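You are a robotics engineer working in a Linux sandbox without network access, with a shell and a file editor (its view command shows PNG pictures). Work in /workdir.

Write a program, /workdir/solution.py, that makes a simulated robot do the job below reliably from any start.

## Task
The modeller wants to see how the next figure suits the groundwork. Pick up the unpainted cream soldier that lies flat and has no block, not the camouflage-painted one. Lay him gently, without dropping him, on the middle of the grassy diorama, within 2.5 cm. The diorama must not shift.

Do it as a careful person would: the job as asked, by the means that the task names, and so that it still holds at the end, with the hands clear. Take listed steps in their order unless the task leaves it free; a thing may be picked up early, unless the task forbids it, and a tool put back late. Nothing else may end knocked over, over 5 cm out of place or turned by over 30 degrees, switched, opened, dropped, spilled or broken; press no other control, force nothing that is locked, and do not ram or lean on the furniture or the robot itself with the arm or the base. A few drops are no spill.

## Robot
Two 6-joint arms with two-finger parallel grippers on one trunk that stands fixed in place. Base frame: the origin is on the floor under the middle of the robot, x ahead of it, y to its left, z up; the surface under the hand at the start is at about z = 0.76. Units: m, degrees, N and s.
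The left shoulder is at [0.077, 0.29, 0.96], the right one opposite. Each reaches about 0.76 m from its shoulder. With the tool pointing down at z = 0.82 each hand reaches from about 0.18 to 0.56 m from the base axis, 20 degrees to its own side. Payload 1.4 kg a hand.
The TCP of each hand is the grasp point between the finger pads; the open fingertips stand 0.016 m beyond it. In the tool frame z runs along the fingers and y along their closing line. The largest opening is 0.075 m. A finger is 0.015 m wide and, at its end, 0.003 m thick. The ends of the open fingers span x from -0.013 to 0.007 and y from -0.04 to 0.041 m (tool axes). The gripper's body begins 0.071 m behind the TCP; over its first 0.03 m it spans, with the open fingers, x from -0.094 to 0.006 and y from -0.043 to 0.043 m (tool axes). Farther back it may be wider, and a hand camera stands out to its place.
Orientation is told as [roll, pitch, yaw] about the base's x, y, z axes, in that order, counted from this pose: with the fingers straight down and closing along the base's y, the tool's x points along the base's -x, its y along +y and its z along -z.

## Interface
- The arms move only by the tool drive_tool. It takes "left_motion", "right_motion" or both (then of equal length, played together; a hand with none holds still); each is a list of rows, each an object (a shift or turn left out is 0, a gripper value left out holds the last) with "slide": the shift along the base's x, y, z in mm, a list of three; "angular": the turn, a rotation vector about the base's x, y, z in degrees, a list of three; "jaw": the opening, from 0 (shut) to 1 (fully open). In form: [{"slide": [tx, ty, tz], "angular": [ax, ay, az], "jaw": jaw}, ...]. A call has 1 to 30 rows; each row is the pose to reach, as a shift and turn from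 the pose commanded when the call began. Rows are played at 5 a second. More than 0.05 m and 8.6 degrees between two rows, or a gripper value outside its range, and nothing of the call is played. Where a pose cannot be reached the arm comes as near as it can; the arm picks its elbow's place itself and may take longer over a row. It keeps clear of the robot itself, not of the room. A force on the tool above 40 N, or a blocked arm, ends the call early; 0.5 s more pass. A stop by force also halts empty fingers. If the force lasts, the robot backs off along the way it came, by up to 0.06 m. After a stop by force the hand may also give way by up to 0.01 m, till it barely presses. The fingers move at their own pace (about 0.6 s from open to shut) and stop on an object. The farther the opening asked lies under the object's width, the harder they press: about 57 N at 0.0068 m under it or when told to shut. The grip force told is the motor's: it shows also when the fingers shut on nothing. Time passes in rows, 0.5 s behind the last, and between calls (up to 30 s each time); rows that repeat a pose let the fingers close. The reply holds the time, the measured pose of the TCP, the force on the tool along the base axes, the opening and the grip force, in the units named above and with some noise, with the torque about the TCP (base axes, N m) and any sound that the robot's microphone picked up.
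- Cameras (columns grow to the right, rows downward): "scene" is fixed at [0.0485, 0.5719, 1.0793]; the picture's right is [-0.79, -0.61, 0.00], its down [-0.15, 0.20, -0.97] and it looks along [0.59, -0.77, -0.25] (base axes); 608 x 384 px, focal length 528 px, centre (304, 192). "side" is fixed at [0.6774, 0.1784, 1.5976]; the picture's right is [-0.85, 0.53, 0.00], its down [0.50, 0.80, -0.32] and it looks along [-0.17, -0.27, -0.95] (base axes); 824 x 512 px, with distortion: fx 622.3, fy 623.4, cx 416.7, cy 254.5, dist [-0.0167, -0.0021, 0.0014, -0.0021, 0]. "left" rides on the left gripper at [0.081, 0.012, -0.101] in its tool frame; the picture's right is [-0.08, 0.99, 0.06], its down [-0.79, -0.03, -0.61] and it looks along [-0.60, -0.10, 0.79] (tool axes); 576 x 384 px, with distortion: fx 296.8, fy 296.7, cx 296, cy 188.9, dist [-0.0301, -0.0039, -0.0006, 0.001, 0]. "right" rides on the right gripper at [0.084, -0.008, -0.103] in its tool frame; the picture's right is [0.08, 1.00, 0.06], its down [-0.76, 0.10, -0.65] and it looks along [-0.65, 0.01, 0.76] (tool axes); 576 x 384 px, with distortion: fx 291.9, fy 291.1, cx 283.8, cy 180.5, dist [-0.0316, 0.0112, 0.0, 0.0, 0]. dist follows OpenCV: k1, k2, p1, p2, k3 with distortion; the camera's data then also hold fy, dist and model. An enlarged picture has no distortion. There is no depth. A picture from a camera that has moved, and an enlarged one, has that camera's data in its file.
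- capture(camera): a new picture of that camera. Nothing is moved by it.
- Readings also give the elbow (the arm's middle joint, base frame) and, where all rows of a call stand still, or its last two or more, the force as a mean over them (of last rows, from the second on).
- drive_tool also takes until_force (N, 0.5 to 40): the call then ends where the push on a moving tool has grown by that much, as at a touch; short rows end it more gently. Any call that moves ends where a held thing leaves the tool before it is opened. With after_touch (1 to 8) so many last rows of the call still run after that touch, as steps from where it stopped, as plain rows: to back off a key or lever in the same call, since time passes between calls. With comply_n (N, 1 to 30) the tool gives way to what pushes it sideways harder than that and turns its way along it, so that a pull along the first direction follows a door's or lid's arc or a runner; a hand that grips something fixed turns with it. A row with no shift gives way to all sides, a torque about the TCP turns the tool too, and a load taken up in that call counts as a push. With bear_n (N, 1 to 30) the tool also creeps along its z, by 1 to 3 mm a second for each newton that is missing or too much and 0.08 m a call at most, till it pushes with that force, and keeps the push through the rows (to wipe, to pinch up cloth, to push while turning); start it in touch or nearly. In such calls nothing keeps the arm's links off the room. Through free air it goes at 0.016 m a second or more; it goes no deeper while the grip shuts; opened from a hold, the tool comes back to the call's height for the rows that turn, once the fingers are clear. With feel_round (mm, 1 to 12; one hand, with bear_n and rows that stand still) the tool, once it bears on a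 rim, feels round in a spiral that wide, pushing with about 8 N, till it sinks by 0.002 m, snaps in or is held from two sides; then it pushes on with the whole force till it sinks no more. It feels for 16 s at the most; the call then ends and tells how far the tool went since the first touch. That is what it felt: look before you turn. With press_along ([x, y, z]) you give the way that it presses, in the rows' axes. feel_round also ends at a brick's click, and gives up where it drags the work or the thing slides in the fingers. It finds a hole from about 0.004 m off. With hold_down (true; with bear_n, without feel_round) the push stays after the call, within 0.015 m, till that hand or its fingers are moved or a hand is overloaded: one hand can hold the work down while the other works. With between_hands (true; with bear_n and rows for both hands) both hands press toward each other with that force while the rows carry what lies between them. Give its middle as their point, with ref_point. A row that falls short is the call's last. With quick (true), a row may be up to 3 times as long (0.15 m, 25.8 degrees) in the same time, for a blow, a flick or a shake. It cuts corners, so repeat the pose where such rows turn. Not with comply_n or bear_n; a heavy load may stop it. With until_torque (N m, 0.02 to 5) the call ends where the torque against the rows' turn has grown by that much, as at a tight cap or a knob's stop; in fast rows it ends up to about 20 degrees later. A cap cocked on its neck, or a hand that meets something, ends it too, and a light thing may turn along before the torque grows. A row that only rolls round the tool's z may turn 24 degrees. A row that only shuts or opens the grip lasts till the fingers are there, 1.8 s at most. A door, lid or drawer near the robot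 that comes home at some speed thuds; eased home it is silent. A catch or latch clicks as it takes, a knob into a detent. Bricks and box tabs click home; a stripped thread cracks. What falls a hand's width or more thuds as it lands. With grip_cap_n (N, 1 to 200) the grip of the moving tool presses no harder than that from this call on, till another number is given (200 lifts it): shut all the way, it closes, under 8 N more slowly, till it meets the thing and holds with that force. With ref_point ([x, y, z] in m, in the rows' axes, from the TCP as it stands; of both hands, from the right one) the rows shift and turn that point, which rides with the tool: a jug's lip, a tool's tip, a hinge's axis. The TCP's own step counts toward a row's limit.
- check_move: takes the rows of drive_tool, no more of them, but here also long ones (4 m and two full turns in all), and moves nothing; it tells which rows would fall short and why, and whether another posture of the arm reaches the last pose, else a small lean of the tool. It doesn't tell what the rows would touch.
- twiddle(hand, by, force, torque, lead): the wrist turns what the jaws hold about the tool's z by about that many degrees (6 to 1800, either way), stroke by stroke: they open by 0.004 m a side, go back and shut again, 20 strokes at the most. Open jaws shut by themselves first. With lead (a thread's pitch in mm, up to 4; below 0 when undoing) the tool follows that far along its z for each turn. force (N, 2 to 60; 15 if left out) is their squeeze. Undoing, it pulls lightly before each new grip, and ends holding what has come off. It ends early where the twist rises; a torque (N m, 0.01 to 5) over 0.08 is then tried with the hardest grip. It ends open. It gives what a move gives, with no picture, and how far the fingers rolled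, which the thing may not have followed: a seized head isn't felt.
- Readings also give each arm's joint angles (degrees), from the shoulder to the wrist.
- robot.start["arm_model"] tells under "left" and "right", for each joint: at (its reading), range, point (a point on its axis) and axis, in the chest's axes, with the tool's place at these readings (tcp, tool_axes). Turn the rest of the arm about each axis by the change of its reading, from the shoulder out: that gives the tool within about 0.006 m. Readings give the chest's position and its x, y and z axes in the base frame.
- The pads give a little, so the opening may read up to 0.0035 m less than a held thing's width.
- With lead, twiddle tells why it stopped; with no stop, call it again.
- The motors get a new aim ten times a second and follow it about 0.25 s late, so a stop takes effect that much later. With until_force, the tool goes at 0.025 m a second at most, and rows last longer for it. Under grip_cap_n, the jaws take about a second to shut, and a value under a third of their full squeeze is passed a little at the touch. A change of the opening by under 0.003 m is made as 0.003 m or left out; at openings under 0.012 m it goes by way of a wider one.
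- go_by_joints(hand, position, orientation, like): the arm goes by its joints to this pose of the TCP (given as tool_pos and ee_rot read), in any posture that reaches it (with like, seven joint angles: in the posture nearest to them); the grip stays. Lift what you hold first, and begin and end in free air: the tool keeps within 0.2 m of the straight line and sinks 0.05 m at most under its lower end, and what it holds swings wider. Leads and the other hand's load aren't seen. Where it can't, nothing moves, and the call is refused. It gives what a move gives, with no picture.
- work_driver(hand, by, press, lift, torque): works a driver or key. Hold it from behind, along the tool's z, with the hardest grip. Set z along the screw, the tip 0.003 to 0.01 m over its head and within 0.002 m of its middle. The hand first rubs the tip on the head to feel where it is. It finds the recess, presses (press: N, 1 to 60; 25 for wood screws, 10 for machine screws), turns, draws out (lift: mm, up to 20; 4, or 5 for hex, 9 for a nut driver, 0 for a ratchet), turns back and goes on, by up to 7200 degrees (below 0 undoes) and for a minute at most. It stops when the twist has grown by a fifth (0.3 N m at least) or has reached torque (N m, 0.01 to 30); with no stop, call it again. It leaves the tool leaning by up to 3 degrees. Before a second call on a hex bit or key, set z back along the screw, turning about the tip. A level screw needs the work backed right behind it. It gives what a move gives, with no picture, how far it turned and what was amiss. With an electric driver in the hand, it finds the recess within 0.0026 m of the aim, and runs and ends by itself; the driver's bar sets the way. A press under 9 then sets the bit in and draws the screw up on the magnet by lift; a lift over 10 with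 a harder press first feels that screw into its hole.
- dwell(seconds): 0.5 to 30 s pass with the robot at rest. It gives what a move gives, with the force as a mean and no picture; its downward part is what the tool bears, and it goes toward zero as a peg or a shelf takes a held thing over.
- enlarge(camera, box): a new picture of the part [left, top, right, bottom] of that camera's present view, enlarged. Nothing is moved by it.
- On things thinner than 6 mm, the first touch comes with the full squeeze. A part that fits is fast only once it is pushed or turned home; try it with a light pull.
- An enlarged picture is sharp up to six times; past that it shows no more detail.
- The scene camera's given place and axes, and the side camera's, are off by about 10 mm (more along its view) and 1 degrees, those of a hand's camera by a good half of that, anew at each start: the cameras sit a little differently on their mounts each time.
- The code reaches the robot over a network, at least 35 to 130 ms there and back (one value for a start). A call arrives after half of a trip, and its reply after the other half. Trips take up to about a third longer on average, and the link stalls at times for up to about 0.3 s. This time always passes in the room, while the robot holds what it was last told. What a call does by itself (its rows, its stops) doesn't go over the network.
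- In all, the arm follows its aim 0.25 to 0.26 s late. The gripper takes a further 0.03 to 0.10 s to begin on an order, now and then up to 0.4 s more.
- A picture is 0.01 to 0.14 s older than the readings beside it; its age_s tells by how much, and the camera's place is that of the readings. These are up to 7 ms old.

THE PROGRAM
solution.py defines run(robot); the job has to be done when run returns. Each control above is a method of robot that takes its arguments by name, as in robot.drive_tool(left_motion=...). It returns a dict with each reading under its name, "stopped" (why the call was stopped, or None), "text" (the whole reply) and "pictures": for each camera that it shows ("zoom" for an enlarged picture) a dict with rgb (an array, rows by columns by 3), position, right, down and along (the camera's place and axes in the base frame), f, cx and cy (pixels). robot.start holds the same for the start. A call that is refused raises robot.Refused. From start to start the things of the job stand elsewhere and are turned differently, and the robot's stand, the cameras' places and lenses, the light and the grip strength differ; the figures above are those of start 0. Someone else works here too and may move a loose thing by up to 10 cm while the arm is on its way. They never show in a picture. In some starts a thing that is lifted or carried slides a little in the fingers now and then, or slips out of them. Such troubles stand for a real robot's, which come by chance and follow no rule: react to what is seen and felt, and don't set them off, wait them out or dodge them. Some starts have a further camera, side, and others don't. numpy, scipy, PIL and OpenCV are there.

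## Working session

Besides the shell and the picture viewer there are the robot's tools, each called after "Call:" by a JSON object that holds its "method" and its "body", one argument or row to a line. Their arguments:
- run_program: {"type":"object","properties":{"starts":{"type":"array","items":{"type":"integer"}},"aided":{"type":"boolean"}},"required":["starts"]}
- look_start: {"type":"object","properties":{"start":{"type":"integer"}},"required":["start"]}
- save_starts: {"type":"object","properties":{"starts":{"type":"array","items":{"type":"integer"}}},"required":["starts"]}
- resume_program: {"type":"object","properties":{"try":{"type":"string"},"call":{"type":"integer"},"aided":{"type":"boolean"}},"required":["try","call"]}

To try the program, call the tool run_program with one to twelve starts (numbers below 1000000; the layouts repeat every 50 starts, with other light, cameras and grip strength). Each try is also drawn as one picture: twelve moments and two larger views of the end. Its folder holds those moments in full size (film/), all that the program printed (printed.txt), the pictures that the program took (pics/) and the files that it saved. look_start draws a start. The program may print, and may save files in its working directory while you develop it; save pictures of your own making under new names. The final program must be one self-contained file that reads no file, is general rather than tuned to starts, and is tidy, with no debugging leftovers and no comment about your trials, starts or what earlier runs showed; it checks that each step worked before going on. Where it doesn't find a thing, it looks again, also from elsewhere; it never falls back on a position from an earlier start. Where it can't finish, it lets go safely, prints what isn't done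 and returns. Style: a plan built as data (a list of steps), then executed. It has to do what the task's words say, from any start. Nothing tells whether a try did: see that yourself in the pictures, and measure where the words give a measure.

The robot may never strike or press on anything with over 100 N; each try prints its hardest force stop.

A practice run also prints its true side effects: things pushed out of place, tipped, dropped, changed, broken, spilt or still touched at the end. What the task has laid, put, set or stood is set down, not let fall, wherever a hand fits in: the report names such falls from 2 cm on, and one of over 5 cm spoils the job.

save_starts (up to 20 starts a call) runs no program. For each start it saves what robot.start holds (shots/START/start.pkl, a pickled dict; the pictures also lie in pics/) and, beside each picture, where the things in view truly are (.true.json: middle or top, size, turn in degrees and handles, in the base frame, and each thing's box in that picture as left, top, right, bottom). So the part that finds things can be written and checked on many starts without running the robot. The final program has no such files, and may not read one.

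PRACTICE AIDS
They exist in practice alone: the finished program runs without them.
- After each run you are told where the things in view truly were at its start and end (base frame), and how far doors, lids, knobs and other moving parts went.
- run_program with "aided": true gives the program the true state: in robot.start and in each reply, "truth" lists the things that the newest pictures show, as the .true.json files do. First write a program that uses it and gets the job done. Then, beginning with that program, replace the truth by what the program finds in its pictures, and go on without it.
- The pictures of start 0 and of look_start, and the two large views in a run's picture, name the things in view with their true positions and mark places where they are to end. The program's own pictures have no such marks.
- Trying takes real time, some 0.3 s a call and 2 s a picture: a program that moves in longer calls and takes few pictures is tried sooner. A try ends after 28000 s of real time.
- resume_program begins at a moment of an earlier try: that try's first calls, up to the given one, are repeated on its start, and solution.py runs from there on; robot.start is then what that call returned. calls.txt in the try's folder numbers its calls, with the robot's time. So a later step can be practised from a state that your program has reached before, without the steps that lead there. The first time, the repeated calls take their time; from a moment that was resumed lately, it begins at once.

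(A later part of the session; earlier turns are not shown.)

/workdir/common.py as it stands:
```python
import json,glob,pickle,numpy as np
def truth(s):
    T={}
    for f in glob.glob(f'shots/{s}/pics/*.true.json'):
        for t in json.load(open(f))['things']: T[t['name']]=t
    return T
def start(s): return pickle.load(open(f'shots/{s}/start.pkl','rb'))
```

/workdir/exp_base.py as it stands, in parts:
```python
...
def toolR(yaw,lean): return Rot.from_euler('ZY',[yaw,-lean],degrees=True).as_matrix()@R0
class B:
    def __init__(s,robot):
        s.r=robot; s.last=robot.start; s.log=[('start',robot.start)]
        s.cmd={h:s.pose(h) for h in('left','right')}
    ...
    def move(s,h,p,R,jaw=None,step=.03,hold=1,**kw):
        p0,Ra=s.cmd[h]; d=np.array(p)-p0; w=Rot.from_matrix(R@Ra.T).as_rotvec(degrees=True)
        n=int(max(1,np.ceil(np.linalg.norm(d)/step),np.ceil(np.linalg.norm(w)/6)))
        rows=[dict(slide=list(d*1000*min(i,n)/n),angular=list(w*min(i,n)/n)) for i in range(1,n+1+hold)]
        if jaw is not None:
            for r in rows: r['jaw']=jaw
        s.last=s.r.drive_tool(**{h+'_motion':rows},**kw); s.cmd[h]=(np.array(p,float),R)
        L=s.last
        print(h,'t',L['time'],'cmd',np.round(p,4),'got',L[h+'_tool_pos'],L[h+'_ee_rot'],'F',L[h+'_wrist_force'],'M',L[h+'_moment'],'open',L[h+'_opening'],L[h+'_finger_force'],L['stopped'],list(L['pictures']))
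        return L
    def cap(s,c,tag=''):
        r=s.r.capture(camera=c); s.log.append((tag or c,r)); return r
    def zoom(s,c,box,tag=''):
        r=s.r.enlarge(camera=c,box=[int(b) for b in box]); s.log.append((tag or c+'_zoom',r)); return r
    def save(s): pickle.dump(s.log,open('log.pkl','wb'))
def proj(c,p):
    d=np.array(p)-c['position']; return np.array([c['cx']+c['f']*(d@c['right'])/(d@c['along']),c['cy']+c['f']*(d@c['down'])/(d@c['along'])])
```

```bash
cd /workdir; ls runs/004_start1 runs/004_start1/*/; head -c 1500 runs/004_start1/printed.txt; cut -c1-200 runs/004_start1/calls.txt; cat >> common.py <<'E'
import cv2
def montage(ims,name,cols=3,size=None):
    size=size or (576,384)
    ims=[cv2.resize(i if i.ndim==3 else np.dstack([i]*3),size,interpolation=cv2.INTER_AREA) for i in ims]
    while len(ims)%cols: ims.append(np.zeros_like(ims[0]))
    cv2.imwrite(name,np.vstack([np.hstack(ims[i:i+cols]) for i in range(0,len(ims),cols)])[:,:,::-1])
E
python -c "
from common import *
L=pickle.load(open(glob.glob('runs/004_start1/**/log.pkl',recursive=True)[0],'rb'))
montage([p['rgb'] for t,r in L[1:] for p in r['pictures'].values()][:12],'v/a.png')
"
```

```text
runs/004_start1:
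calls.txt
film
film.png
log.pkl
pics
printed.txt
solution.py

runs/004_start1/film/:
00_0s.png
01_0s.png
02_6s.png
03_6s.png
04_6s.png
05_6s.png
06_11s.png
07_11s.png
08_11s.png
09_11s.png
10_15s.png
11_15s.png

runs/004_start1/pics/:
000_left.json
000_left.png
000_right.json
000_right.png
000_scene.json
000_scene.png
000_side.json
000_side.png
001_zoom.json
001_zoom.png
002_zoom.json
002_zoom.png
004_right.json
004_right.png
005_zoom.json
005_zoom.png
006_zoom.json
006_zoom.png
008_left.json
008_left.png
012_zoom.json
012_zoom.png
014_zoom.json
014_zoom.png
017_zoom.json
017_zoom.png
018_zoom.json
018_zoom.png
020_zoom.json
020_zoom.png
022_zoom.json
022_zoom.png
023_zoom.json
023_zoom.png
024_zoom.json
024_zoom.png
<class 'list'> [{'name': 'unpainted figurine', 'centre': [0.553, -0.091, 0.764], 'size': [0.029, 0.01, 0.059], 'yaw': -83.0, 'tilt': 90, 'foot_top_z': [0.759, 0.77]}, {'name': 'grassy diorama', 'centre': [0.535, 0.152, 0.768], 'size': [0.255, 0.182, 0.015], 'yaw': 86.0, 'tilt': 0, 'foot_top_z': [0.76, 0.775]}, {'n
{'position': array([0.6841, 0.6847, 1.2442]), 'right': array([-0.9356,  0.3531,  0.    ]), 'down': array([ 0.1711,  0.4532, -0.8748]), 'along': array([-0.3089, -0.8185, -0.4844]), 'f': 2250.7, 'cx': 679.5, 'cy': 81.1, 'age_s': 0.103, 'rgb': (384, 608, 3)}
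{'position': array([ 0.4468, -0.3863,  1.7141]), 'right': array([ 0.9999, -0.0142,  0.    ]), 'down': array([-0.0125, -0.8801, -0.4745]), 'along': array([ 0.0067,  0.4745, -0.8802]), 'f': 3938.8, 'cx': 2.3, 'cy': -500.6, 'age_s': 0.057, 'rgb': (511, 824, 3)}
5.70 times; it has an f, cx and cy of its own
right t 2.5 cmd [ 0.36 -0.15  1.08] got [0.3406, -0.2214, 1.0606] [0.4, -8.7, 15.0] F [-0.6, -1.3, -0.8] M [0.04, -0.08, 0.04] open 0.0749 0.1 None []
time: 2.5
left_tool_pos: [0.3107, 0.1237, 0.9611]
left_ee_rot: [0.1, -0.4, -0.2]
left_wrist_force: [1.1, -0.7, 0.6]
left_moment: [0.02, -0.02, 0.02]
left_opening: 0.0749
left_finger_force: 0.1
left_joint angles: [31.1, 15.4, 0.0, 91.3, 73.0, 90.3, 30.9]
left_elbow: [0.1368, 0.2531, 1.2151]
right_tool_pos: [0.3406, -0.2214, 1.0606]
right_ee_rot: [0.4, -8.7, 15.0]
right_wrist_force: [-0.6, -1.3, -0.8]
right_moment: [0.04, -0.08, 0.04]
right_opening: 0.0749
right_finger_1 0.1 s enlarge
2 0.1 s enlarge
3 2.5 s drive_tool
4 2.5 s capture
5 2.6 s enlarge
6 2.7 s enlarge
7 4.2 s drive_tool
8 4.3 s capture
9 6.1 s drive_tool
10 8.7 s drive_tool
11 8.7 s enlarge
12 10.1 s drive_tool
13 10.1 s enlarge
14 11.3 s drive_tool
15 11.4 s enlarge
16 11.4 s enlarge
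17 13.2 s drive_tool
18 13.3 s enlarge
19 15.0 s drive_tool
20 15.1 s enlarge
21 15.2 s enlarge
22 15.2 s enlarge
```

View /workdir/v/a.png

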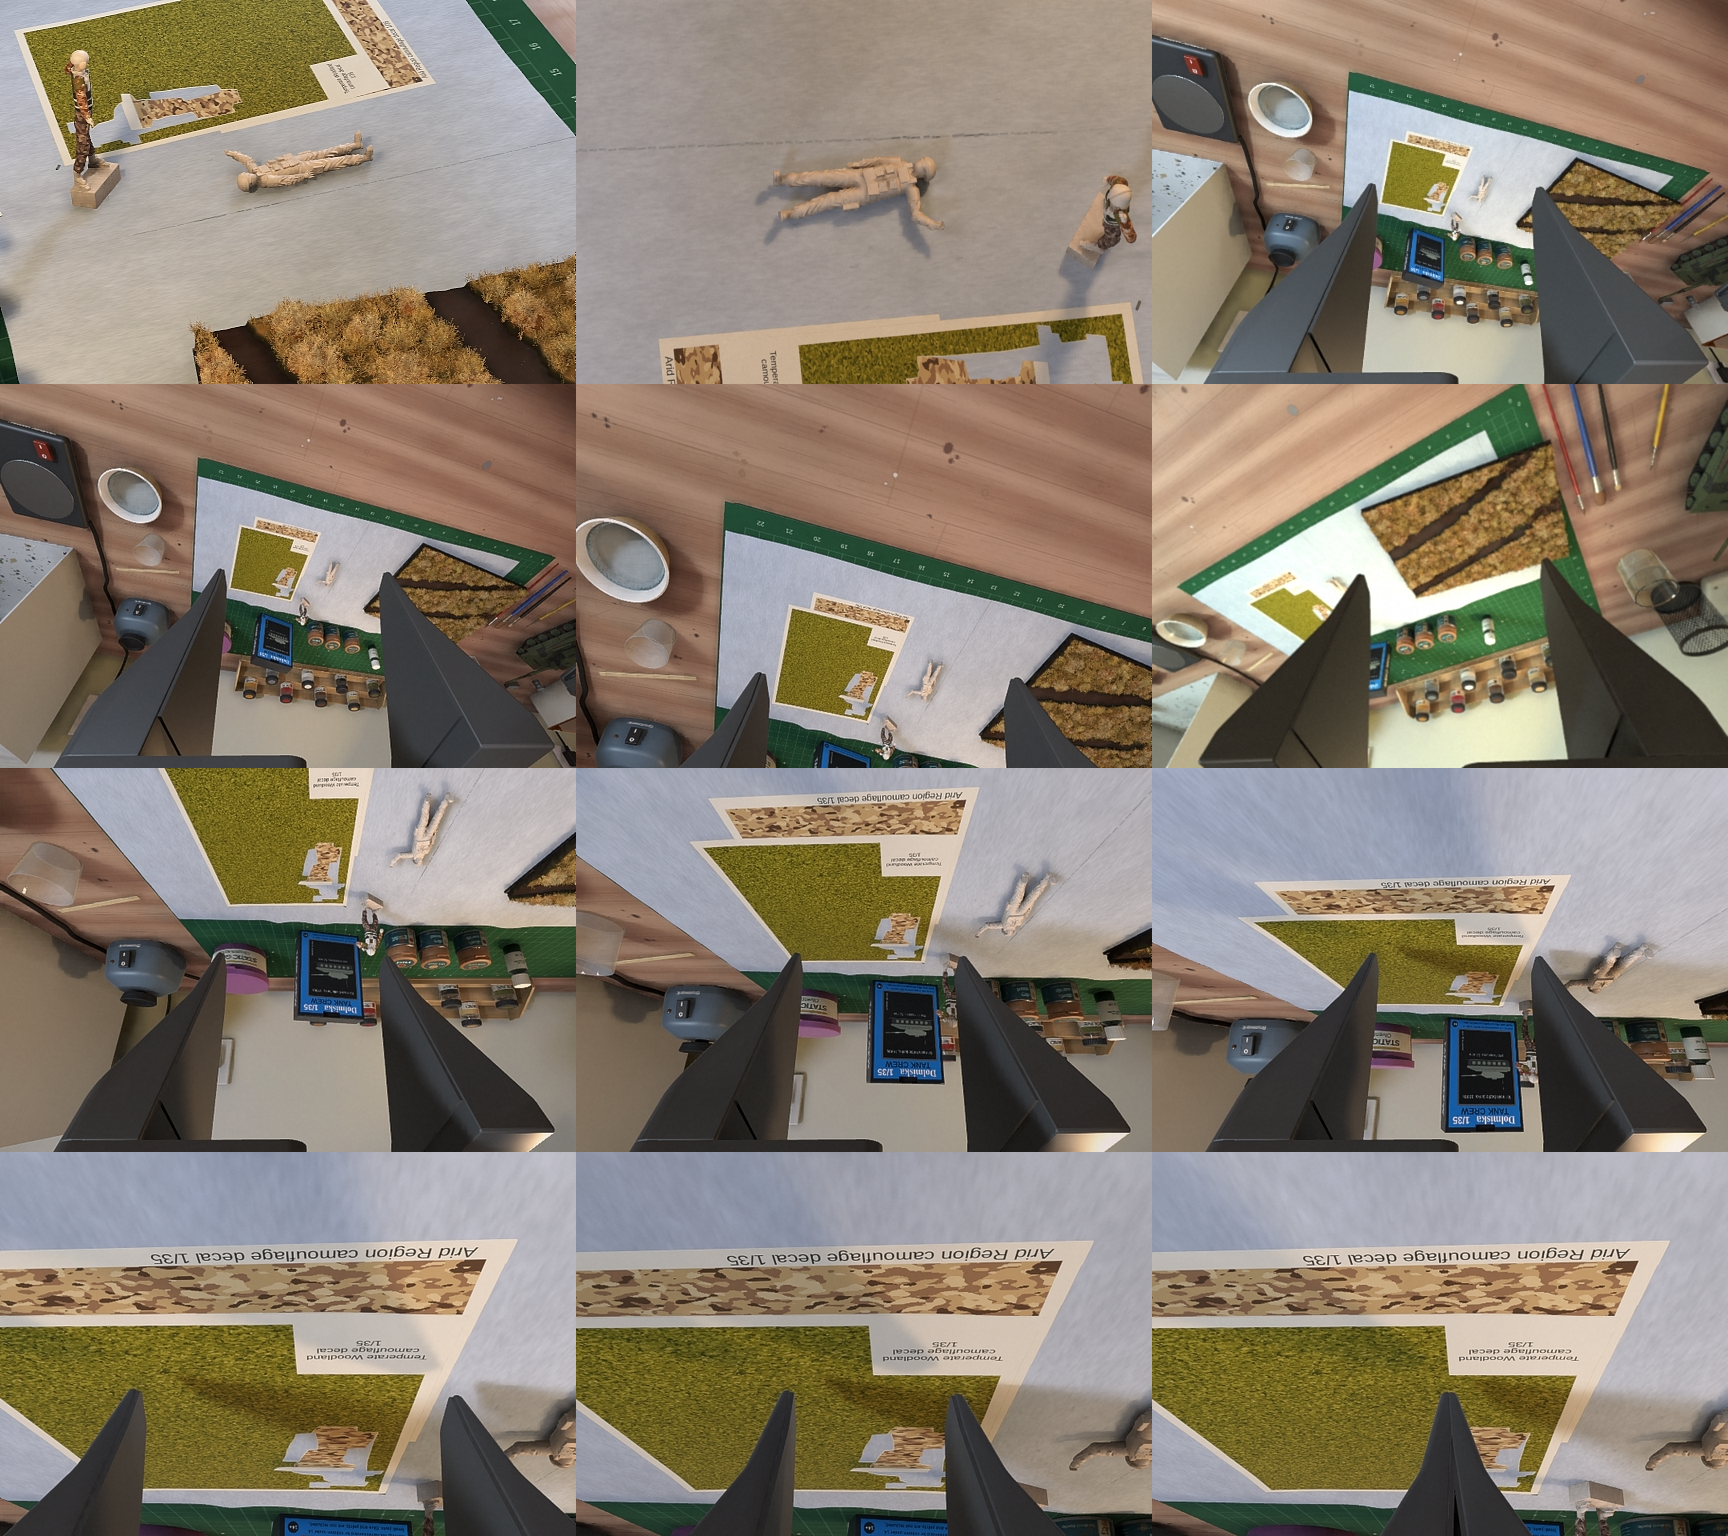

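```bash
cd /workdir; sed -i "s/        L=s.last$/        L=s.last; s.moves.append((h,np.array(p,float),R,{k:v for k,v in L.items() if k not in('pictures','truth')}))/; s/s.r=robot; s.last/s.moves=[]; s.r=robot; s.last/; s/def save(s): pickle.dump(s.log,open('log.pkl','wb'))/def save(s): pickle.dump(s.log,open('log.pkl','wb')); pickle.dump(s.moves,open('moves.pkl','wb'))/" exp_base.py
sed -i "s/^        print(h,'t'/        if L['stopped'] or 'out of reach' in L['text']: print(h,'t'/" exp_base.py
cat exp_base.py > solution.py; cat >> solution.py <<'E'
def run(robot):
    b=B(robot); T={t['name']:t for t in robot.start['truth']}
    f=np.array(T['unpainted figurine']['centre'])
    b.move('left',[.32,.18,1.10],toolR(0,19))
    b.cap('left'); b.zoom('left',[0,0,576,384]); b.zoom('left',[0,50,288,242])
    b.move('right',[.36,-.13,1.06],toolR(0,17))
    r=b.cap('right'); b.zoom('right',[0,0,576,384])
    u=proj(r['pictures']['right'],f); b.zoom('right',[u[0]-72,u[1]-48,u[0]+72,u[1]+48])
    R=toolR(7,30); p=f+[-.01,0,.12]
    b.move('right',p,R); b.cap('right')
    for ax in (1,0,2):
        for d in list(range(0,30,3))+list(range(30,-30,-3))+list(range(-30,1,3)):
            q=p.copy(); q[ax]+=d/1000; b.move('right',q,R,hold=0)
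    p=f+[-.01,.055,.06]
    b.move('right',p,R,jaw=.4); b.cap('right')
    for d in range(0,66,2):
        L=b.move('right',p-[0,0,d/1000],R,hold=0)
        if L['right_wrist_force'][2]>14: break
    b.cap('right'); b.zoom('right',[200,130,400,263])
    u=proj(robot.start['pictures']['scene'],f+[0,.05,0]); b.zoom('scene',[u[0]-60,u[1]-45,u[0]+60,u[1]+30])
    for d in range(d,0,-2):
        L=b.move('right',p-[0,0,d/1000],R,hold=0)
    b.save()
E
```

```text
(no output)
```

Call:
{"method": "run_program", "body": {
  "starts": [1],
  "aided": true
}}

```text
start 1: the program ran to its end; ended at 154 s after 203 calls; force stops 0; side effects: none; picture: runs/005_start1/film.png
truly, at the start (base frame, m): unpainted figurine middle [0.553, -0.091, 0.764], turned -83.0 degrees; grassy diorama middle [0.535, 0.152, 0.768], turned 86.0 degrees; water warmer switch middle [0.48, -0.51, 0.778], turned to -7.0 degrees (shut -7.0, open 7.0); red round paint brush middle [0.484, 0.298, 0.759], turned 5.0 degrees; decal water dish middle [0.506, -0.41, 0.77], turned -128.0 degrees; blue mop dusting brush middle [0.482, 0.323, 0.761], turned 5.0 degrees; black flat pigment brush middle [0.48, 0.348, 0.76], turned 4.0 degrees; blue paper towel middle [0.557, -0.047, 0.76], its own corners [[0.411, 0.218, 0.76], [0.455, -0.332, 0.76], [0.685, -0.314, 0.76], [0.67, 0.239, 0.76]], 100% lying open; water warmer middle [0.53, -0.531, 0.766], turned -85.0 degrees; yellow liner brush middle [0.46, 0.408, 0.759], turned -10.0 degrees; mixing cup middle [0.595, -0.384, 0.775], turned -97.0 degrees; green craft mat middle [0.632, -0.014, 0.758], turned -85.0 degrees; dark earth jar lid middle [0.705, 0.037, 0.796], turned -78.0 degrees; camouflaged figurine middle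 [0.639, -0.105, 0.791], turned -125.0 degrees; sand decal sheet middle [0.55, -0.185, 0.76], its own corners [[0.479, -0.136, 0.76], [0.487, -0.242, 0.76], [0.624, -0.231, 0.76], [0.616, -0.14, 0.76]], 100% lying open; right turret hatch middle [0.526, 0.492, 0.825], turned to -0.0 degrees (shut 0.0, open 110.0)
truly, at the end (base frame, m): unpainted figurine middle [0.553, -0.091, 0.764], turned -83.0 degrees; grassy diorama middle [0.535, 0.152, 0.768], turned 86.0 degrees; blue paper towel middle [0.557, -0.047, 0.76], its own corners [[0.411, 0.218, 0.76], [0.455, -0.332, 0.76], [0.686, -0.314, 0.76], [0.671, 0.239, 0.76]], 100% lying open; green craft mat middle [0.632, -0.014, 0.758], turned -85.0 degrees; camouflaged figurine middle [0.64, -0.105, 0.791], turned -125.0 degrees; sand decal sheet middle [0.55, -0.185, 0.76], its own corners [[0.479, -0.136, 0.76], [0.487, -0.242, 0.76], [0.624, -0.231, 0.76], [0.616, -0.14, 0.76]], 100% lying open; green decal sheet middle [0.578, -0.195, 0.761], its own corners [[0.499, -0.137, 0.762], [0.509, -0.263, 0.761], [0.658, -0.251, 0.761], [0.648, -0.125, 0.761]], 100% lying open; rust jar lid middle [0.705, -0.05, 0.796], turned -83.0 degrees; rust pigment jar middle [0.707, -0.05, 0.776], turned -83.0 degrees; dry mud jar lid middle [0.706, -0.01, 0.796], turned -88.0 degrees; dry mud pigment jar middle [0.708, -0.01, 0.776], turned -88.0 degrees; dark earth jar lid middle [0.705, 0.037, 0.796], turned -78.0 degrees; dark earth pigment jar middle [0.706, 0.037, 0.776], turned -78.0 degrees; tank crew box middle [0.721, -0.138, 0.812], turned -100.0 degrees; tank crew box lid middle [0.719, -0.137, 0.865], turned to -0.0 degrees (shut 0.0, open 170.0); softener cap middle [0.731, 0.108, 0.808], turned -82.0 degrees
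truly, parts that move: water warmer switch turns from -7 (shut) to 7 (open) degrees: -7 at the start, -7 to -7 on the way, -7 at the end; right turret hatch turns from 0 (shut) to 110 (open) degrees: -0 at the start, -0 to -0 on the way, -0 at the end; tank crew box lid turns from 0 (shut) to 170 (open) degrees: -0 at the start, -0 to -0 on the way, -0 at the end
```

```bash
cd /workdir; cat runs/005_start1/printed.txt; python -c "import matplotlib; print(matplotlib.__version__)"; python -c "import cv2; print(cv2.__version__)"; python -c "
from common import *; from kin import *
M=pickle.load(open('runs/005_start1/moves.pkl','rb'))
L=pickle.load(open('runs/005_start1/log.pkl','rb'))
montage([p['rgb'] for t,r in L[1:] for p in r['pictures'].values()][:12],'v/a.png')
A=Arm(L[0][1],'right')
np.set_printoptions(suppress=True,linewidth=200)
for i,(h,p,R,r) in enumerate(M):
    if h!='right' or (i<125 and i%2): continue
    q=A.ik(p,R,0,2)[0]; qm=np.array(r['right_joint angles'])[[0,1,3,4,5,6]]
    print(i,(p*1000).round(0),(np.array(r['right_tool_pos'])*1000).round(1),r['right_ee_rot'],(qm-q).round(1),r['right_wrist_force'])
"
```

```text
4.12.0
2 [543. -91. 884.] [540.1 -88.6 888.7] [0.3, -30.0, 6.7] [ 0.4 -0.7  0.2  0.6  0.1  0.6] [-7.1, -2.0, -1.4]
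4 [543. -88. 884.] [541.7 -86.8 888.2] [0.3, -30.2, 6.7] [ 0.2 -0.6  0.2  0.3 -0.1  0.4] [-6.8, -4.4, -1.2]
6 [543. -82. 884.] [543.4 -83.2 886.9] [0.4, -30.4, 6.8] [-0.3 -0.6  0.6 -0.4 -0.3 -0.1] [-6.3, -4.3, -0.4]
8 [543. -76. 884.] [543.5 -77.1 888. ] [0.5, -30.5, 6.8] [-0.2 -0.7  0.7 -0.5 -0.3 -0.2] [-5.7, -3.7, -1.5]
10 [543. -70. 884.] [543.8 -71.5 887.5] [0.5, -30.5, 6.7] [-0.2 -0.9  0.9 -0.8 -0.3 -0.1] [-10.2, -6.3, -1.7]
12 [543. -64. 884.] [543.1 -64.8 887.5] [0.5, -30.5, 6.8] [-0.1 -0.9  1.  -0.8 -0.3 -0.2] [-5.6, -4.8, -0.9]
14 [543. -64. 884.] [543.5 -62.2 887.5] [0.5, -30.5, 6.8] [ 0.1 -0.4  0.1 -0.3 -0.2  0.1] [-2.5, -1.5, 0.4]
16 [543. -70. 884.] [541.2 -67.5 880.9] [0.0, -29.6, 6.8] [0.3 0.4 0.  0.1 0.1 0.5] [4.3, 2.7, 0.5]
18 [543. -76. 884.] [541.1 -74.6 877. ] [-0.4, -29.2, 6.8] [ 0.3  1.  -0.3  0.3  0.3  0.5] [6.3, 2.8, 0.1]
20 [543. -82. 884.] [541.2 -82.  876.5] [-0.4, -29.2, 6.7] [0.1 0.8 0.2 0.  0.4 0.5] [5.2, 3.9, -0.2]
22 [543. -88. 884.] [540.2 -87.9 877.5] [-0.4, -29.3, 6.8] [0.3 0.5 0.3 0.1 0.4 0.5] [8.6, 4.5, 0.4]
24 [543. -94. 884.] [541.1 -92.7 877.6] [-0.4, -29.2, 6.8] [ 0.3  0.8 -0.2  0.3  0.5  0.7] [6.7, 3.4, 0.2]
26 [ 543. -100.  884.] [541.  -99.3 877.6] [-0.4, -29.3, 6.7] [ 0.3  0.7 -0.   0.2  0.4  0.6] [5.7, 3.7, -0.6]
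28 [ 543. -106.  884.] [ 540.7 -104.4  876.9] [-0.4, -29.2, 6.7] [0.3 0.9 0.  0.1 0.4 0.7] [6.9, 2.8, 0.4]
30 [ 543. -112.  884.] [ 541.5 -111.3  877. ] [-0.3, -29.2, 6.8] [ 0.2  0.9 -0.1  0.   0.4  0.5] [7.0, 4.5, 0.0]
32 [ 543. -118.  884.] [ 541.2 -117.4  877.4] [-0.3, -29.3, 6.7] [0.3 0.7 0.1 0.  0.4 0.6] [9.8, 4.9, 0.9]
34 [ 543. -118.  884.] [ 541.3 -119.5  877.1] [-0.3, -29.3, 6.8] [-0.   0.5  0.5 -0.2  0.3  0.3] [-2.1, 0.2, -0.8]
36 [ 543. -112.  884.] [ 543.  -114.9  881.5] [-0.1, -29.9, 6.9] [-0.3 -0.   0.7 -0.6 -0.  -0.1] [-1.4, -1.3, 0.8]
38 [ 543. -106.  884.] [ 543.4 -107.4  886.6] [0.4, -30.5, 6.8] [-0.2 -0.6  0.8 -0.6 -0.3 -0.1] [-2.2, -1.0, -1.0]
40 [ 543. -100.  884.] [ 543.4 -101.5  887. ] [0.4, -30.5, 6.9] [-0.2 -0.9  0.9 -0.7 -0.4 -0.2] [-5.5, -3.4, -1.8]
42 [543. -94. 884.] [543.3 -94.8 887.2] [0.5, -30.5, 6.8] [-0.2 -0.7  0.7 -0.7 -0.4 -0.1] [-6.2, -3.2, -1.4]
44 [543. -91. 884.] [542.8 -92.2 887.4] [0.5, -30.5, 6.8] [-0.2 -1.   1.  -0.7 -0.3 -0.1] [-5.0, -3.3, -0.3]
46 [549. -91. 884.] [548.2 -90.8 887.7] [0.5, -30.6, 6.7] [-0.  -1.1  1.1 -0.7 -0.2  0.1] [-5.3, -3.8, -1.1]
48 [555. -91. 884.] [554.1 -90.  887.9] [0.5, -30.6, 6.6] [ 0.1 -1.   1.1 -0.8 -0.1  0.3] [-8.0, -3.3, -1.0]
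50 [561. -91. 884.] [560.4 -88.6 887.7] [0.5, -30.7, 6.5] [ 0.3 -1.   1.  -0.9 -0.   0.5] [-7.2, -3.0, -0.7]
52 [567. -91. 884.] [566.  -88.5 887.9] [0.5, -30.7, 6.4] [ 0.2 -1.   1.1 -0.9  0.1  0.6] [-7.4, -2.9, -1.1]
54 [573. -91. 884.] [571.6 -88.3 888.6] [0.4, -30.7, 6.4] [ 0.3 -1.   1.2 -0.8  0.2  0.6] [-13.1, -5.3, -2.5]
56 [567. -91. 884.] [564.5 -90.9 877.3] [-0.2, -29.1, 6.7] [0.1 0.5 0.3 0.1 0.1 0.5] [10.0, 4.2, 0.2]
58 [561. -91. 884.] [559.9 -91.1 876.7] [-0.2, -29.1, 6.9] [ 0.1  0.9 -0.4  0.3  0.1  0.2] [8.2, 3.6, 1.1]
60 [555. -91. 884.] [553.4 -92.8 876.5] [-0.2, -29.0, 7.0] [-0.1  0.8  0.2  0.1 -0.1  0.1] [6.9, 2.6, -0.3]
62 [549. -91. 884.] [547.6 -93.1 877.5] [-0.2, -29.0, 7.0] [-0.2  0.6  0.1  0.2 -0.2 -0.1] [6.8, 3.5, 1.0]
64 [543. -91. 884.] [541.6 -93.  877.5] [-0.1, -29.0, 7.1] [-0.2  0.6  0.1  0.3 -0.3 -0.1] [6.7, 2.7, -0.2]
66 [537. -91. 884.] [536.4 -92.7 878.2] [-0.1, -29.1, 7.0] [-0.2  0.8 -0.3  0.4 -0.3 -0.1] [7.4, 3.3, 0.7]
68 [531. -91. 884.] [530.  -92.4 878.1] [-0.1, -29.1, 7.1] [-0.2  0.7 -0.1  0.2 -0.3 -0.2] [6.9, 2.3, -0.2]
70 [525. -91. 884.] [524.5 -92.3 878.1] [-0.1, -29.1, 7.1] [-0.1  0.8 -0.2  0.3 -0.3 -0.2] [9.6, 4.7, 0.8]
72 [519. -91. 884.] [518.  -92.1 877.3] [-0.1, -29.1, 7.1] [-0.2  0.8 -0.   0.1 -0.3 -0.2] [6.1, 2.2, 0.1]
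74 [513. -91. 884.] [512.  -92.7 877.5] [-0.1, -29.1, 7.1] [-0.2  0.7  0.2  0.1 -0.3 -0.1] [7.4, 4.3, -0.5]
76 [519. -91. 884.] [516.2 -91.6 882.1] [0.2, -29.9, 6.9] [ 0.  -0.5  1.3 -0.7 -0.1  0.1] [-4.2, -2.3, -0.6]
78 [525. -91. 884.] [523.8 -90.1 886.9] [0.5, -30.6, 6.6] [ 0.2 -1.   1.2 -0.9 -0.1  0.3] [-6.1, -3.3, 0.4]
80 [531. -91. 884.] [529.3 -89.7 887. ] [0.4, -30.6, 6.5] [ 0.2 -1.1  1.2 -0.9  0.1  0.5] [-8.7, -3.9, -0.5]
82 [537. -91. 884.] [535.  -89.3 887.1] [0.4, -30.7, 6.5] [ 0.3 -1.1  1.3 -0.9  0.2  0.5] [-6.1, -2.3, -1.5]
84 [543. -91. 884.] [541.6 -90.8 888.3] [0.2, -30.8, 6.5] [ 0.1 -1.2  1.4 -0.8  0.4  0.5] [-6.4, -2.5, -1.4]
86 [543. -91. 887.] [542.3 -90.4 890.5] [0.2, -30.8, 6.5] [ 0.2 -0.9  1.1 -0.9  0.4  0.5] [-6.4, -2.9, -1.1]
88 [543. -91. 893.] [542.3 -90.4 895.8] [0.1, -30.5, 6.5] [ 0.2 -0.7  0.9 -0.6  0.4  0.5] [-5.0, -2.4, -1.1]
90 [543. -91. 899.] [541.8 -90.9 898.9] [0.0, -30.3, 6.6] [ 0.1 -0.6  1.1 -0.8  0.4  0.5] [-7.0, -3.5, -2.1]
92 [543. -91. 905.] [542.1 -90.5 905.1] [0.1, -30.4, 6.6] [ 0.2 -0.5  1.  -0.8  0.4  0.5] [-5.3, -1.7, -1.7]
94 [543. -91. 911.] [541.8 -90.9 910.2] [0.0, -30.2, 6.6] [ 0.1 -0.5  1.  -0.8  0.4  0.5] [-9.5, -4.2, -3.4]
96 [543. -91. 911.] [542.1 -90.6 913.6] [0.0, -30.3, 6.6] [ 0.2 -0.5  0.3 -0.1  0.4  0.5] [-1.5, -0.8, -1.0]
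98 [543. -91. 905.] [543.5 -89.8 911.2] [0.1, -30.6, 6.5] [ 0.2 -0.5 -0.3  0.2  0.4  0.5] [1.3, 1.2, 1.3]
100 [543. -91. 899.] [543.7 -89.7 905.7] [0.2, -30.7, 6.5] [ 0.2 -0.6 -0.3  0.2  0.4  0.5] [0.5, 1.1, 2.0]
102 [543. -91. 893.] [542.8 -90.2 898.9] [0.1, -30.6, 6.5] [ 0.2 -0.7 -0.   0.1  0.4  0.5] [0.3, 1.1, 2.2]
104 [543. -91. 887.] [543.3 -89.8 894.8] [0.2, -30.8, 6.5] [ 0.2 -0.8 -0.   0.1  0.4  0.5] [0.6, 0.7, 2.1]
106 [543. -91. 881.] [542.9 -90.1 887.2] [0.1, -30.6, 6.5] [ 0.2 -0.8  0.1  0.1  0.4  0.5] [1.4, 0.4, 2.2]
108 [543. -91. 875.] [542.4 -90.1 881.2] [0.1, -30.6, 6.5] [ 0.2 -0.9  0.2  0.1  0.4  0.5] [-4.1, -1.3, 1.7]
110 [543. -91. 869.] [543.6 -89.5 876.3] [0.2, -30.8, 6.5] [ 0.2 -0.9  0.1  0.   0.4  0.5] [-3.2, -0.7, 1.1]
112 [543. -91. 863.] [543.8 -90.4 870.5] [0.2, -30.7, 6.5] [ 0.1 -0.9 -0.   0.2  0.4  0.4] [0.3, 0.4, 1.5]
114 [543. -91. 857.] [544.6 -89.2 864.4] [0.2, -30.8, 6.5] [ 0.2 -0.5 -0.4  0.3  0.4  0.5] [0.0, 0.6, 1.4]
116 [543. -91. 857.] [544.3 -89.8 862. ] [0.2, -30.8, 6.5] [ 0.1 -0.5  0.1 -0.3  0.4  0.5] [-2.9, -0.7, 0.3]
118 [543. -91. 863.] [542.6 -90.4 862.5] [0.0, -30.3, 6.6] [ 0.2 -0.3  0.7 -0.6  0.4  0.5] [0.0, 0.0, -1.1]
120 [543. -91. 869.] [541.  -90.6 865. ] [-0.2, -29.8, 6.8] [ 0.2  0.   0.9 -0.7  0.4  0.5] [-4.0, -1.6, -3.6]
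122 [543. -91. 875.] [541.3 -91.  870. ] [-0.2, -29.7, 6.7] [ 0.2  0.2  0.6 -0.5  0.4  0.5] [4.8, 2.5, -0.9]
124 [543. -91. 881.] [540.8 -91.7 872.7] [-0.3, -29.4, 6.8] [ 0.1  0.5  0.9 -0.6  0.4  0.4] [-1.2, 0.6, -2.3]
125 [543. -91. 884.] [541.4 -91.5 875.8] [-0.3, -29.4, 6.8] [ 0.1  0.5  0.7 -0.5  0.4  0.4] [0.0, 0.4, -3.8]
126 [543. -36. 824.] [541.1 -39.7 826.6] [0.0, -29.7, 7.2] [-0.3 -0.8  0.9  0.2 -0.3 -0.4] [-10.4, -6.4, 0.0]
127 [543. -36. 824.] [541.4 -39.2 827.1] [0.0, -29.8, 7.2] [-0.2 -0.9  0.8  0.2 -0.3 -0.4] [-4.9, -4.6, -0.5]
128 [543. -36. 822.] [543.  -37.9 826.7] [0.1, -30.0, 7.2] [-0.2 -0.8  0.2  0.3 -0.3 -0.4] [1.8, 1.4, 0.3]
129 [543. -36. 820.] [543.9 -37.4 826.6] [0.3, -30.3, 7.1] [-0.2 -0.8  0.   0.4 -0.3 -0.4] [-1.0, -1.3, 0.4]
130 [543. -36. 818.] [545.1 -36.5 826.1] [0.4, -30.5, 7.1] [-0.2 -0.8 -0.2  0.3 -0.3 -0.4] [-0.6, -0.7, 1.6]
131 [543. -36. 816.] [545.3 -36.3 825.4] [0.4, -30.6, 7.0] [-0.2 -0.9 -0.3  0.3 -0.3 -0.4] [-0.5, -1.1, 2.2]
132 [543. -36. 814.] [544.7 -36.7 821. ] [0.4, -30.5, 7.1] [-0.2 -0.7  0.1  0.1 -0.3 -0.4] [1.7, 1.0, 1.3]
133 [543. -36. 812.] [544.9 -36.5 820.3] [0.4, -30.5, 7.0] [-0.2 -0.9 -0.   0.2 -0.3 -0.4] [1.3, 0.5, 1.4]
134 [543. -36. 810.] [545.3 -36.2 817.8] [0.4, -30.6, 7.0] [-0.2 -0.8 -0.1  0.2 -0.3 -0.4] [0.6, -0.4, 1.5]
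135 [543. -36. 808.] [545.4 -36.5 816.8] [0.4, -30.6, 7.0] [-0.2 -0.9 -0.1  0.2 -0.3 -0.4] [0.9, 0.0, 1.5]
136 [543. -36. 806.] [544.9 -36.5 813.9] [0.4, -30.4, 7.0] [-0.2 -0.8 -0.2  0.4 -0.3 -0.4] [3.4, 0.7, 2.3]
137 [543. -36. 804.] [544.8 -36.3 811.1] [0.3, -30.4, 7.0] [-0.1 -0.6 -0.3  0.4 -0.3 -0.3] [-1.9, -2.1, 1.9]
138 [543. -36. 802.] [545.9 -35.7 811.3] [0.5, -30.7, 6.9] [-0.2 -0.8 -0.4  0.4 -0.3 -0.3] [-0.4, -1.1, 1.9]
139 [543. -36. 800.] [545.7 -35.6 807.3] [0.4, -30.5, 7.0] [-0.2 -0.6 -0.4  0.4 -0.3 -0.3] [2.5, 1.0, 2.0]
140 [543. -36. 798.] [545.9 -35.4 806.6] [0.4, -30.6, 7.0] [-0.1 -0.7 -0.6  0.5 -0.3 -0.3] [-0.2, -0.4, 1.7]
141 [543. -36. 796.] [544.6 -36.1 803. ] [0.3, -30.4, 7.0] [-0.1 -0.7 -0.1  0.2 -0.3 -0.3] [-3.9, -2.3, 2.1]
142 [543. -36. 794.] [545.  -35.7 802.6] [0.4, -30.5, 7.0] [-0.1 -0.9 -0.2  0.4 -0.3 -0.3] [1.5, 1.0, 2.8]
143 [543. -36. 792.] [544.9 -35.5 800.1] [0.4, -30.6, 7.0] [-0.1 -0.8 -0.1  0.3 -0.2 -0.2] [-0.6, -0.6, 2.5]
144 [543. -36. 790.] [544.3 -35.8 797.1] [0.3, -30.3, 7.0] [-0.1 -0.8 -0.1  0.4 -0.2 -0.2] [-1.0, -1.5, 2.6]
145 [543. -36. 788.] [545.3 -35.2 796.6] [0.4, -30.6, 6.9] [-0.1 -0.9 -0.3  0.3 -0.2 -0.2] [1.0, -0.6, 1.0]
146 [543. -36. 786.] [545.6 -35.1 794.7] [0.5, -30.6, 6.9] [-0.1 -0.9 -0.3  0.3 -0.2 -0.2] [0.3, 0.4, 2.5]
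147 [543. -36. 784.] [545.4 -35.  792.4] [0.4, -30.6, 6.9] [-0.1 -0.7 -0.4  0.4 -0.2 -0.2] [0.8, 0.4, 1.8]
148 [543. -36. 782.] [545.9 -34.8 791.8] [0.5, -30.7, 6.9] [-0.1 -0.8 -0.5  0.5 -0.2 -0.2] [1.2, -0.3, 3.1]
149 [543. -36. 780.] [545.8 -34.8 788.7] [0.4, -30.6, 6.9] [-0.1 -0.7 -0.5  0.5 -0.2 -0.2] [1.2, 0.5, 3.3]
150 [543. -36. 778.] [546.2 -34.6 786.6] [0.4, -30.6, 6.9] [-0.1 -0.6 -0.6  0.5 -0.2 -0.2] [0.9, -0.1, 1.1]
151 [543. -36. 776.] [546.  -34.2 785.6] [0.5, -30.7, 6.9] [-0.  -0.8 -0.5  0.4 -0.2 -0.2] [0.8, -0.2, 1.8]
152 [543. -36. 774.] [546.1 -34.3 785.3] [0.5, -30.7, 6.9] [-0.1 -0.9 -0.5  0.6 -0.2 -0.2] [1.3, 0.4, 2.3]
153 [543. -36. 772.] [546.  -34.1 785.1] [0.5, -30.7, 6.9] [-0.  -1.1 -0.6  0.9 -0.2 -0.2] [-0.2, -1.0, 2.6]
154 [543. -36. 770.] [546.  -34.4 784.7] [0.5, -30.7, 6.9] [-0.  -1.3 -0.7  1.1 -0.2 -0.2] [-2.2, -1.9, 5.8]
155 [543. -36. 768.] [546.2 -34.5 784.7] [0.5, -30.7, 6.9] [-0.1 -1.6 -0.8  1.4 -0.2 -0.2] [1.0, -1.1, 6.0]
156 [543. -36. 766.] [546.2 -34.4 784.6] [0.5, -30.7, 6.9] [-0.  -1.8 -0.9  1.7 -0.2 -0.2] [0.9, 0.4, 6.1]
157 [543. -36. 764.] [546.3 -34.7 784.4] [0.5, -30.7, 6.9] [-0.1 -1.9 -0.9  1.9 -0.2 -0.2] [-2.2, -0.6, 6.6]
158 [543. -36. 762.] [546.2 -34.3 784.2] [0.5, -30.8, 6.9] [-0.  -2.1 -1.   2.2 -0.2 -0.2] [-0.3, 0.3, 6.8]
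159 [543. -36. 760.] [546.5 -34.2 783.8] [0.5, -30.8, 6.9] [-0.  -2.3 -1.1  2.5 -0.2 -0.2] [0.1, 0.9, 8.3]
160 [543. -36. 760.] [546.5 -34.2 783.8] [0.5, -30.8, 6.9] [-0.  -2.3 -1.1  2.5 -0.2 -0.2] [-0.2, -0.5, 8.0]
161 [543. -36. 762.] [546.7 -34.4 784.1] [0.5, -30.8, 6.9] [-0.1 -2.2 -0.9  2.1 -0.2 -0.2] [2.7, 1.0, 7.5]
162 [543. -36. 764.] [546.4 -34.1 784.1] [0.5, -30.8, 6.9] [-0.  -2.  -0.8  1.8 -0.2 -0.2] [-0.5, -1.0, 6.0]
163 [543. -36. 766.] [546.6 -34.3 784.3] [0.5, -30.8, 6.9] [-0.1 -1.8 -0.8  1.5 -0.2 -0.2] [0.8, 0.9, 5.9]
164 [543. -36. 768.] [546.5 -34.5 784.7] [0.5, -30.8, 6.9] [-0.1 -1.6 -0.7  1.2 -0.2 -0.2] [1.1, 0.2, 5.8]
165 [543. -36. 770.] [546.4 -34.3 785. ] [0.5, -30.9, 6.9] [-0.  -1.4 -0.6  0.9 -0.2 -0.2] [0.6, -0.7, 4.5]
166 [543. -36. 772.] [546.4 -34.1 785.2] [0.5, -30.9, 6.9] [-0.  -1.2 -0.5  0.6 -0.1 -0.2] [3.7, 1.5, 4.0]
167 [543. -36. 774.] [546.4 -34.1 785.2] [0.5, -30.9, 6.9] [-0.  -1.  -0.4  0.4 -0.1 -0.2] [1.1, 0.5, 3.5]
168 [543. -36. 776.] [546.4 -34.1 785.4] [0.5, -30.9, 6.9] [-0.  -0.8 -0.3  0.1 -0.1 -0.2] [1.4, 0.4, 3.1]
169 [543. -36. 778.] [546.4 -34.1 785.6] [0.5, -30.9, 6.9] [-0.  -0.6 -0.2 -0.2 -0.1 -0.2] [1.1, 0.1, 3.0]
170 [543. -36. 780.] [546.4 -34.4 785.6] [0.5, -30.9, 6.9] [-0.  -0.4 -0.1 -0.5 -0.1 -0.2] [-1.5, -0.8, 2.4]
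171 [543. -36. 782.] [546.5 -34.6 785.9] [0.5, -30.9, 6.9] [-0.  -0.3 -0.  -0.8 -0.1 -0.2] [0.4, -0.4, 1.3]
172 [543. -36. 784.] [546.5 -34.6 786.1] [0.5, -30.9, 6.9] [-0.  -0.1  0.1 -1.  -0.1 -0.2] [-0.8, -1.0, 0.9]
173 [543. -36. 786.] [546.5 -34.7 786.4] [0.5, -30.9, 6.9] [-0.1  0.   0.2 -1.3 -0.1 -0.2] [-0.6, -0.7, -0.5]
174 [543. -36. 788.] [546.1 -34.6 786.6] [0.5, -30.8, 6.9] [-0.1  0.2  0.3 -1.5 -0.1 -0.2] [-0.4, -0.7, -1.0]
175 [543. -36. 790.] [546.  -35.  786.9] [0.5, -30.8, 6.9] [-0.1  0.3  0.5 -1.7 -0.1 -0.2] [3.7, 2.1, -1.3]
176 [543. -36. 792.] [545.5 -35.3 786.7] [0.4, -30.6, 6.9] [-0.1  0.5  0.6 -1.7 -0.1 -0.2] [0.7, 0.0, -1.3]
177 [543. -36. 794.] [544.  -36.3 786.9] [0.2, -30.2, 7.0] [-0.1  0.6  0.6 -1.5 -0.1 -0.2] [2.0, 0.3, -1.6]
178 [543. -36. 796.] [541.7 -37.  786.9] [-0.1, -29.6, 7.2] [-0.   0.8  0.7 -1.1 -0.1 -0.2] [-4.0, -3.5, -1.9]
179 [543. -36. 798.] [540.4 -38.  787.8] [-0.3, -29.2, 7.3] [-0.1  0.8  0.5 -0.6 -0.1 -0.2] [-1.3, -1.2, -2.5]
180 [543. -36. 800.] [539.3 -38.9 788. ] [-0.5, -28.8, 7.4] [-0.   1.   0.7 -0.4 -0.1 -0.2] [0.8, -0.4, -1.7]
181 [543. -36. 802.] [539.1 -38.8 790.1] [-0.5, -28.8, 7.4] [-0.   1.   0.5 -0.3 -0.1 -0.2] [0.3, -1.4, -2.7]
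182 [543. -36. 804.] [539.  -38.8 791.9] [-0.5, -28.8, 7.4] [-0.   1.1  0.6 -0.4 -0.1 -0.2] [0.2, -0.9, -3.7]
183 [543. -36. 806.] [539.3 -39.1 792.9] [-0.5, -28.8, 7.4] [-0.1  1.   0.8 -0.6 -0.1 -0.2] [-1.4, -1.1, -2.6]
184 [543. -36. 808.] [539.4 -39.1 795.3] [-0.5, -28.8, 7.4] [-0.1  1.   0.7 -0.6 -0.1 -0.2] [0.1, -1.4, -2.5]
185 [543. -36. 810.] [539.2 -38.9 798.4] [-0.5, -28.9, 7.4] [-0.1  0.8  0.9 -0.5 -0.1 -0.2] [-0.1, -0.3, -2.4]
186 [543. -36. 812.] [539.4 -39.1 800.6] [-0.5, -28.9, 7.4] [-0.1  0.8  0.8 -0.5 -0.2 -0.2] [3.8, 1.0, -3.3]
187 [543. -36. 814.] [538.9 -39.2 801. ] [-0.5, -28.8, 7.4] [-0.1  1.   1.  -0.7 -0.1 -0.2] [0.3, -0.4, -1.7]
188 [543. -36. 816.] [539.4 -38.7 803.5] [-0.5, -28.8, 7.4] [-0.1  1.   0.6 -0.5 -0.1 -0.2] [-0.1, -2.0, -2.6]
189 [543. -36. 818.] [540.1 -38.6 804.9] [-0.5, -28.9, 7.4] [-0.1  1.2  0.5 -0.6 -0.2 -0.2] [-0.2, -0.3, -3.5]
190 [543. -36. 820.] [539.8 -38.4 807.6] [-0.5, -28.8, 7.4] [-0.1  1.   0.6 -0.4 -0.1 -0.2] [0.3, -0.2, -1.6]
191 [543. -36. 822.] [539.4 -38.7 809.7] [-0.5, -28.8, 7.4] [-0.1  0.9  0.7 -0.4 -0.1 -0.2] [-0.8, -0.4, -2.9]Traceback (most recent call last):
  File "<string>", line 1, in <module>
    import matplotlib; print(matplotlib.__version__)
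    ^^^^^^^^^^^^^^^^^
ModuleNotFoundError: No module named 'matplotlib'
```

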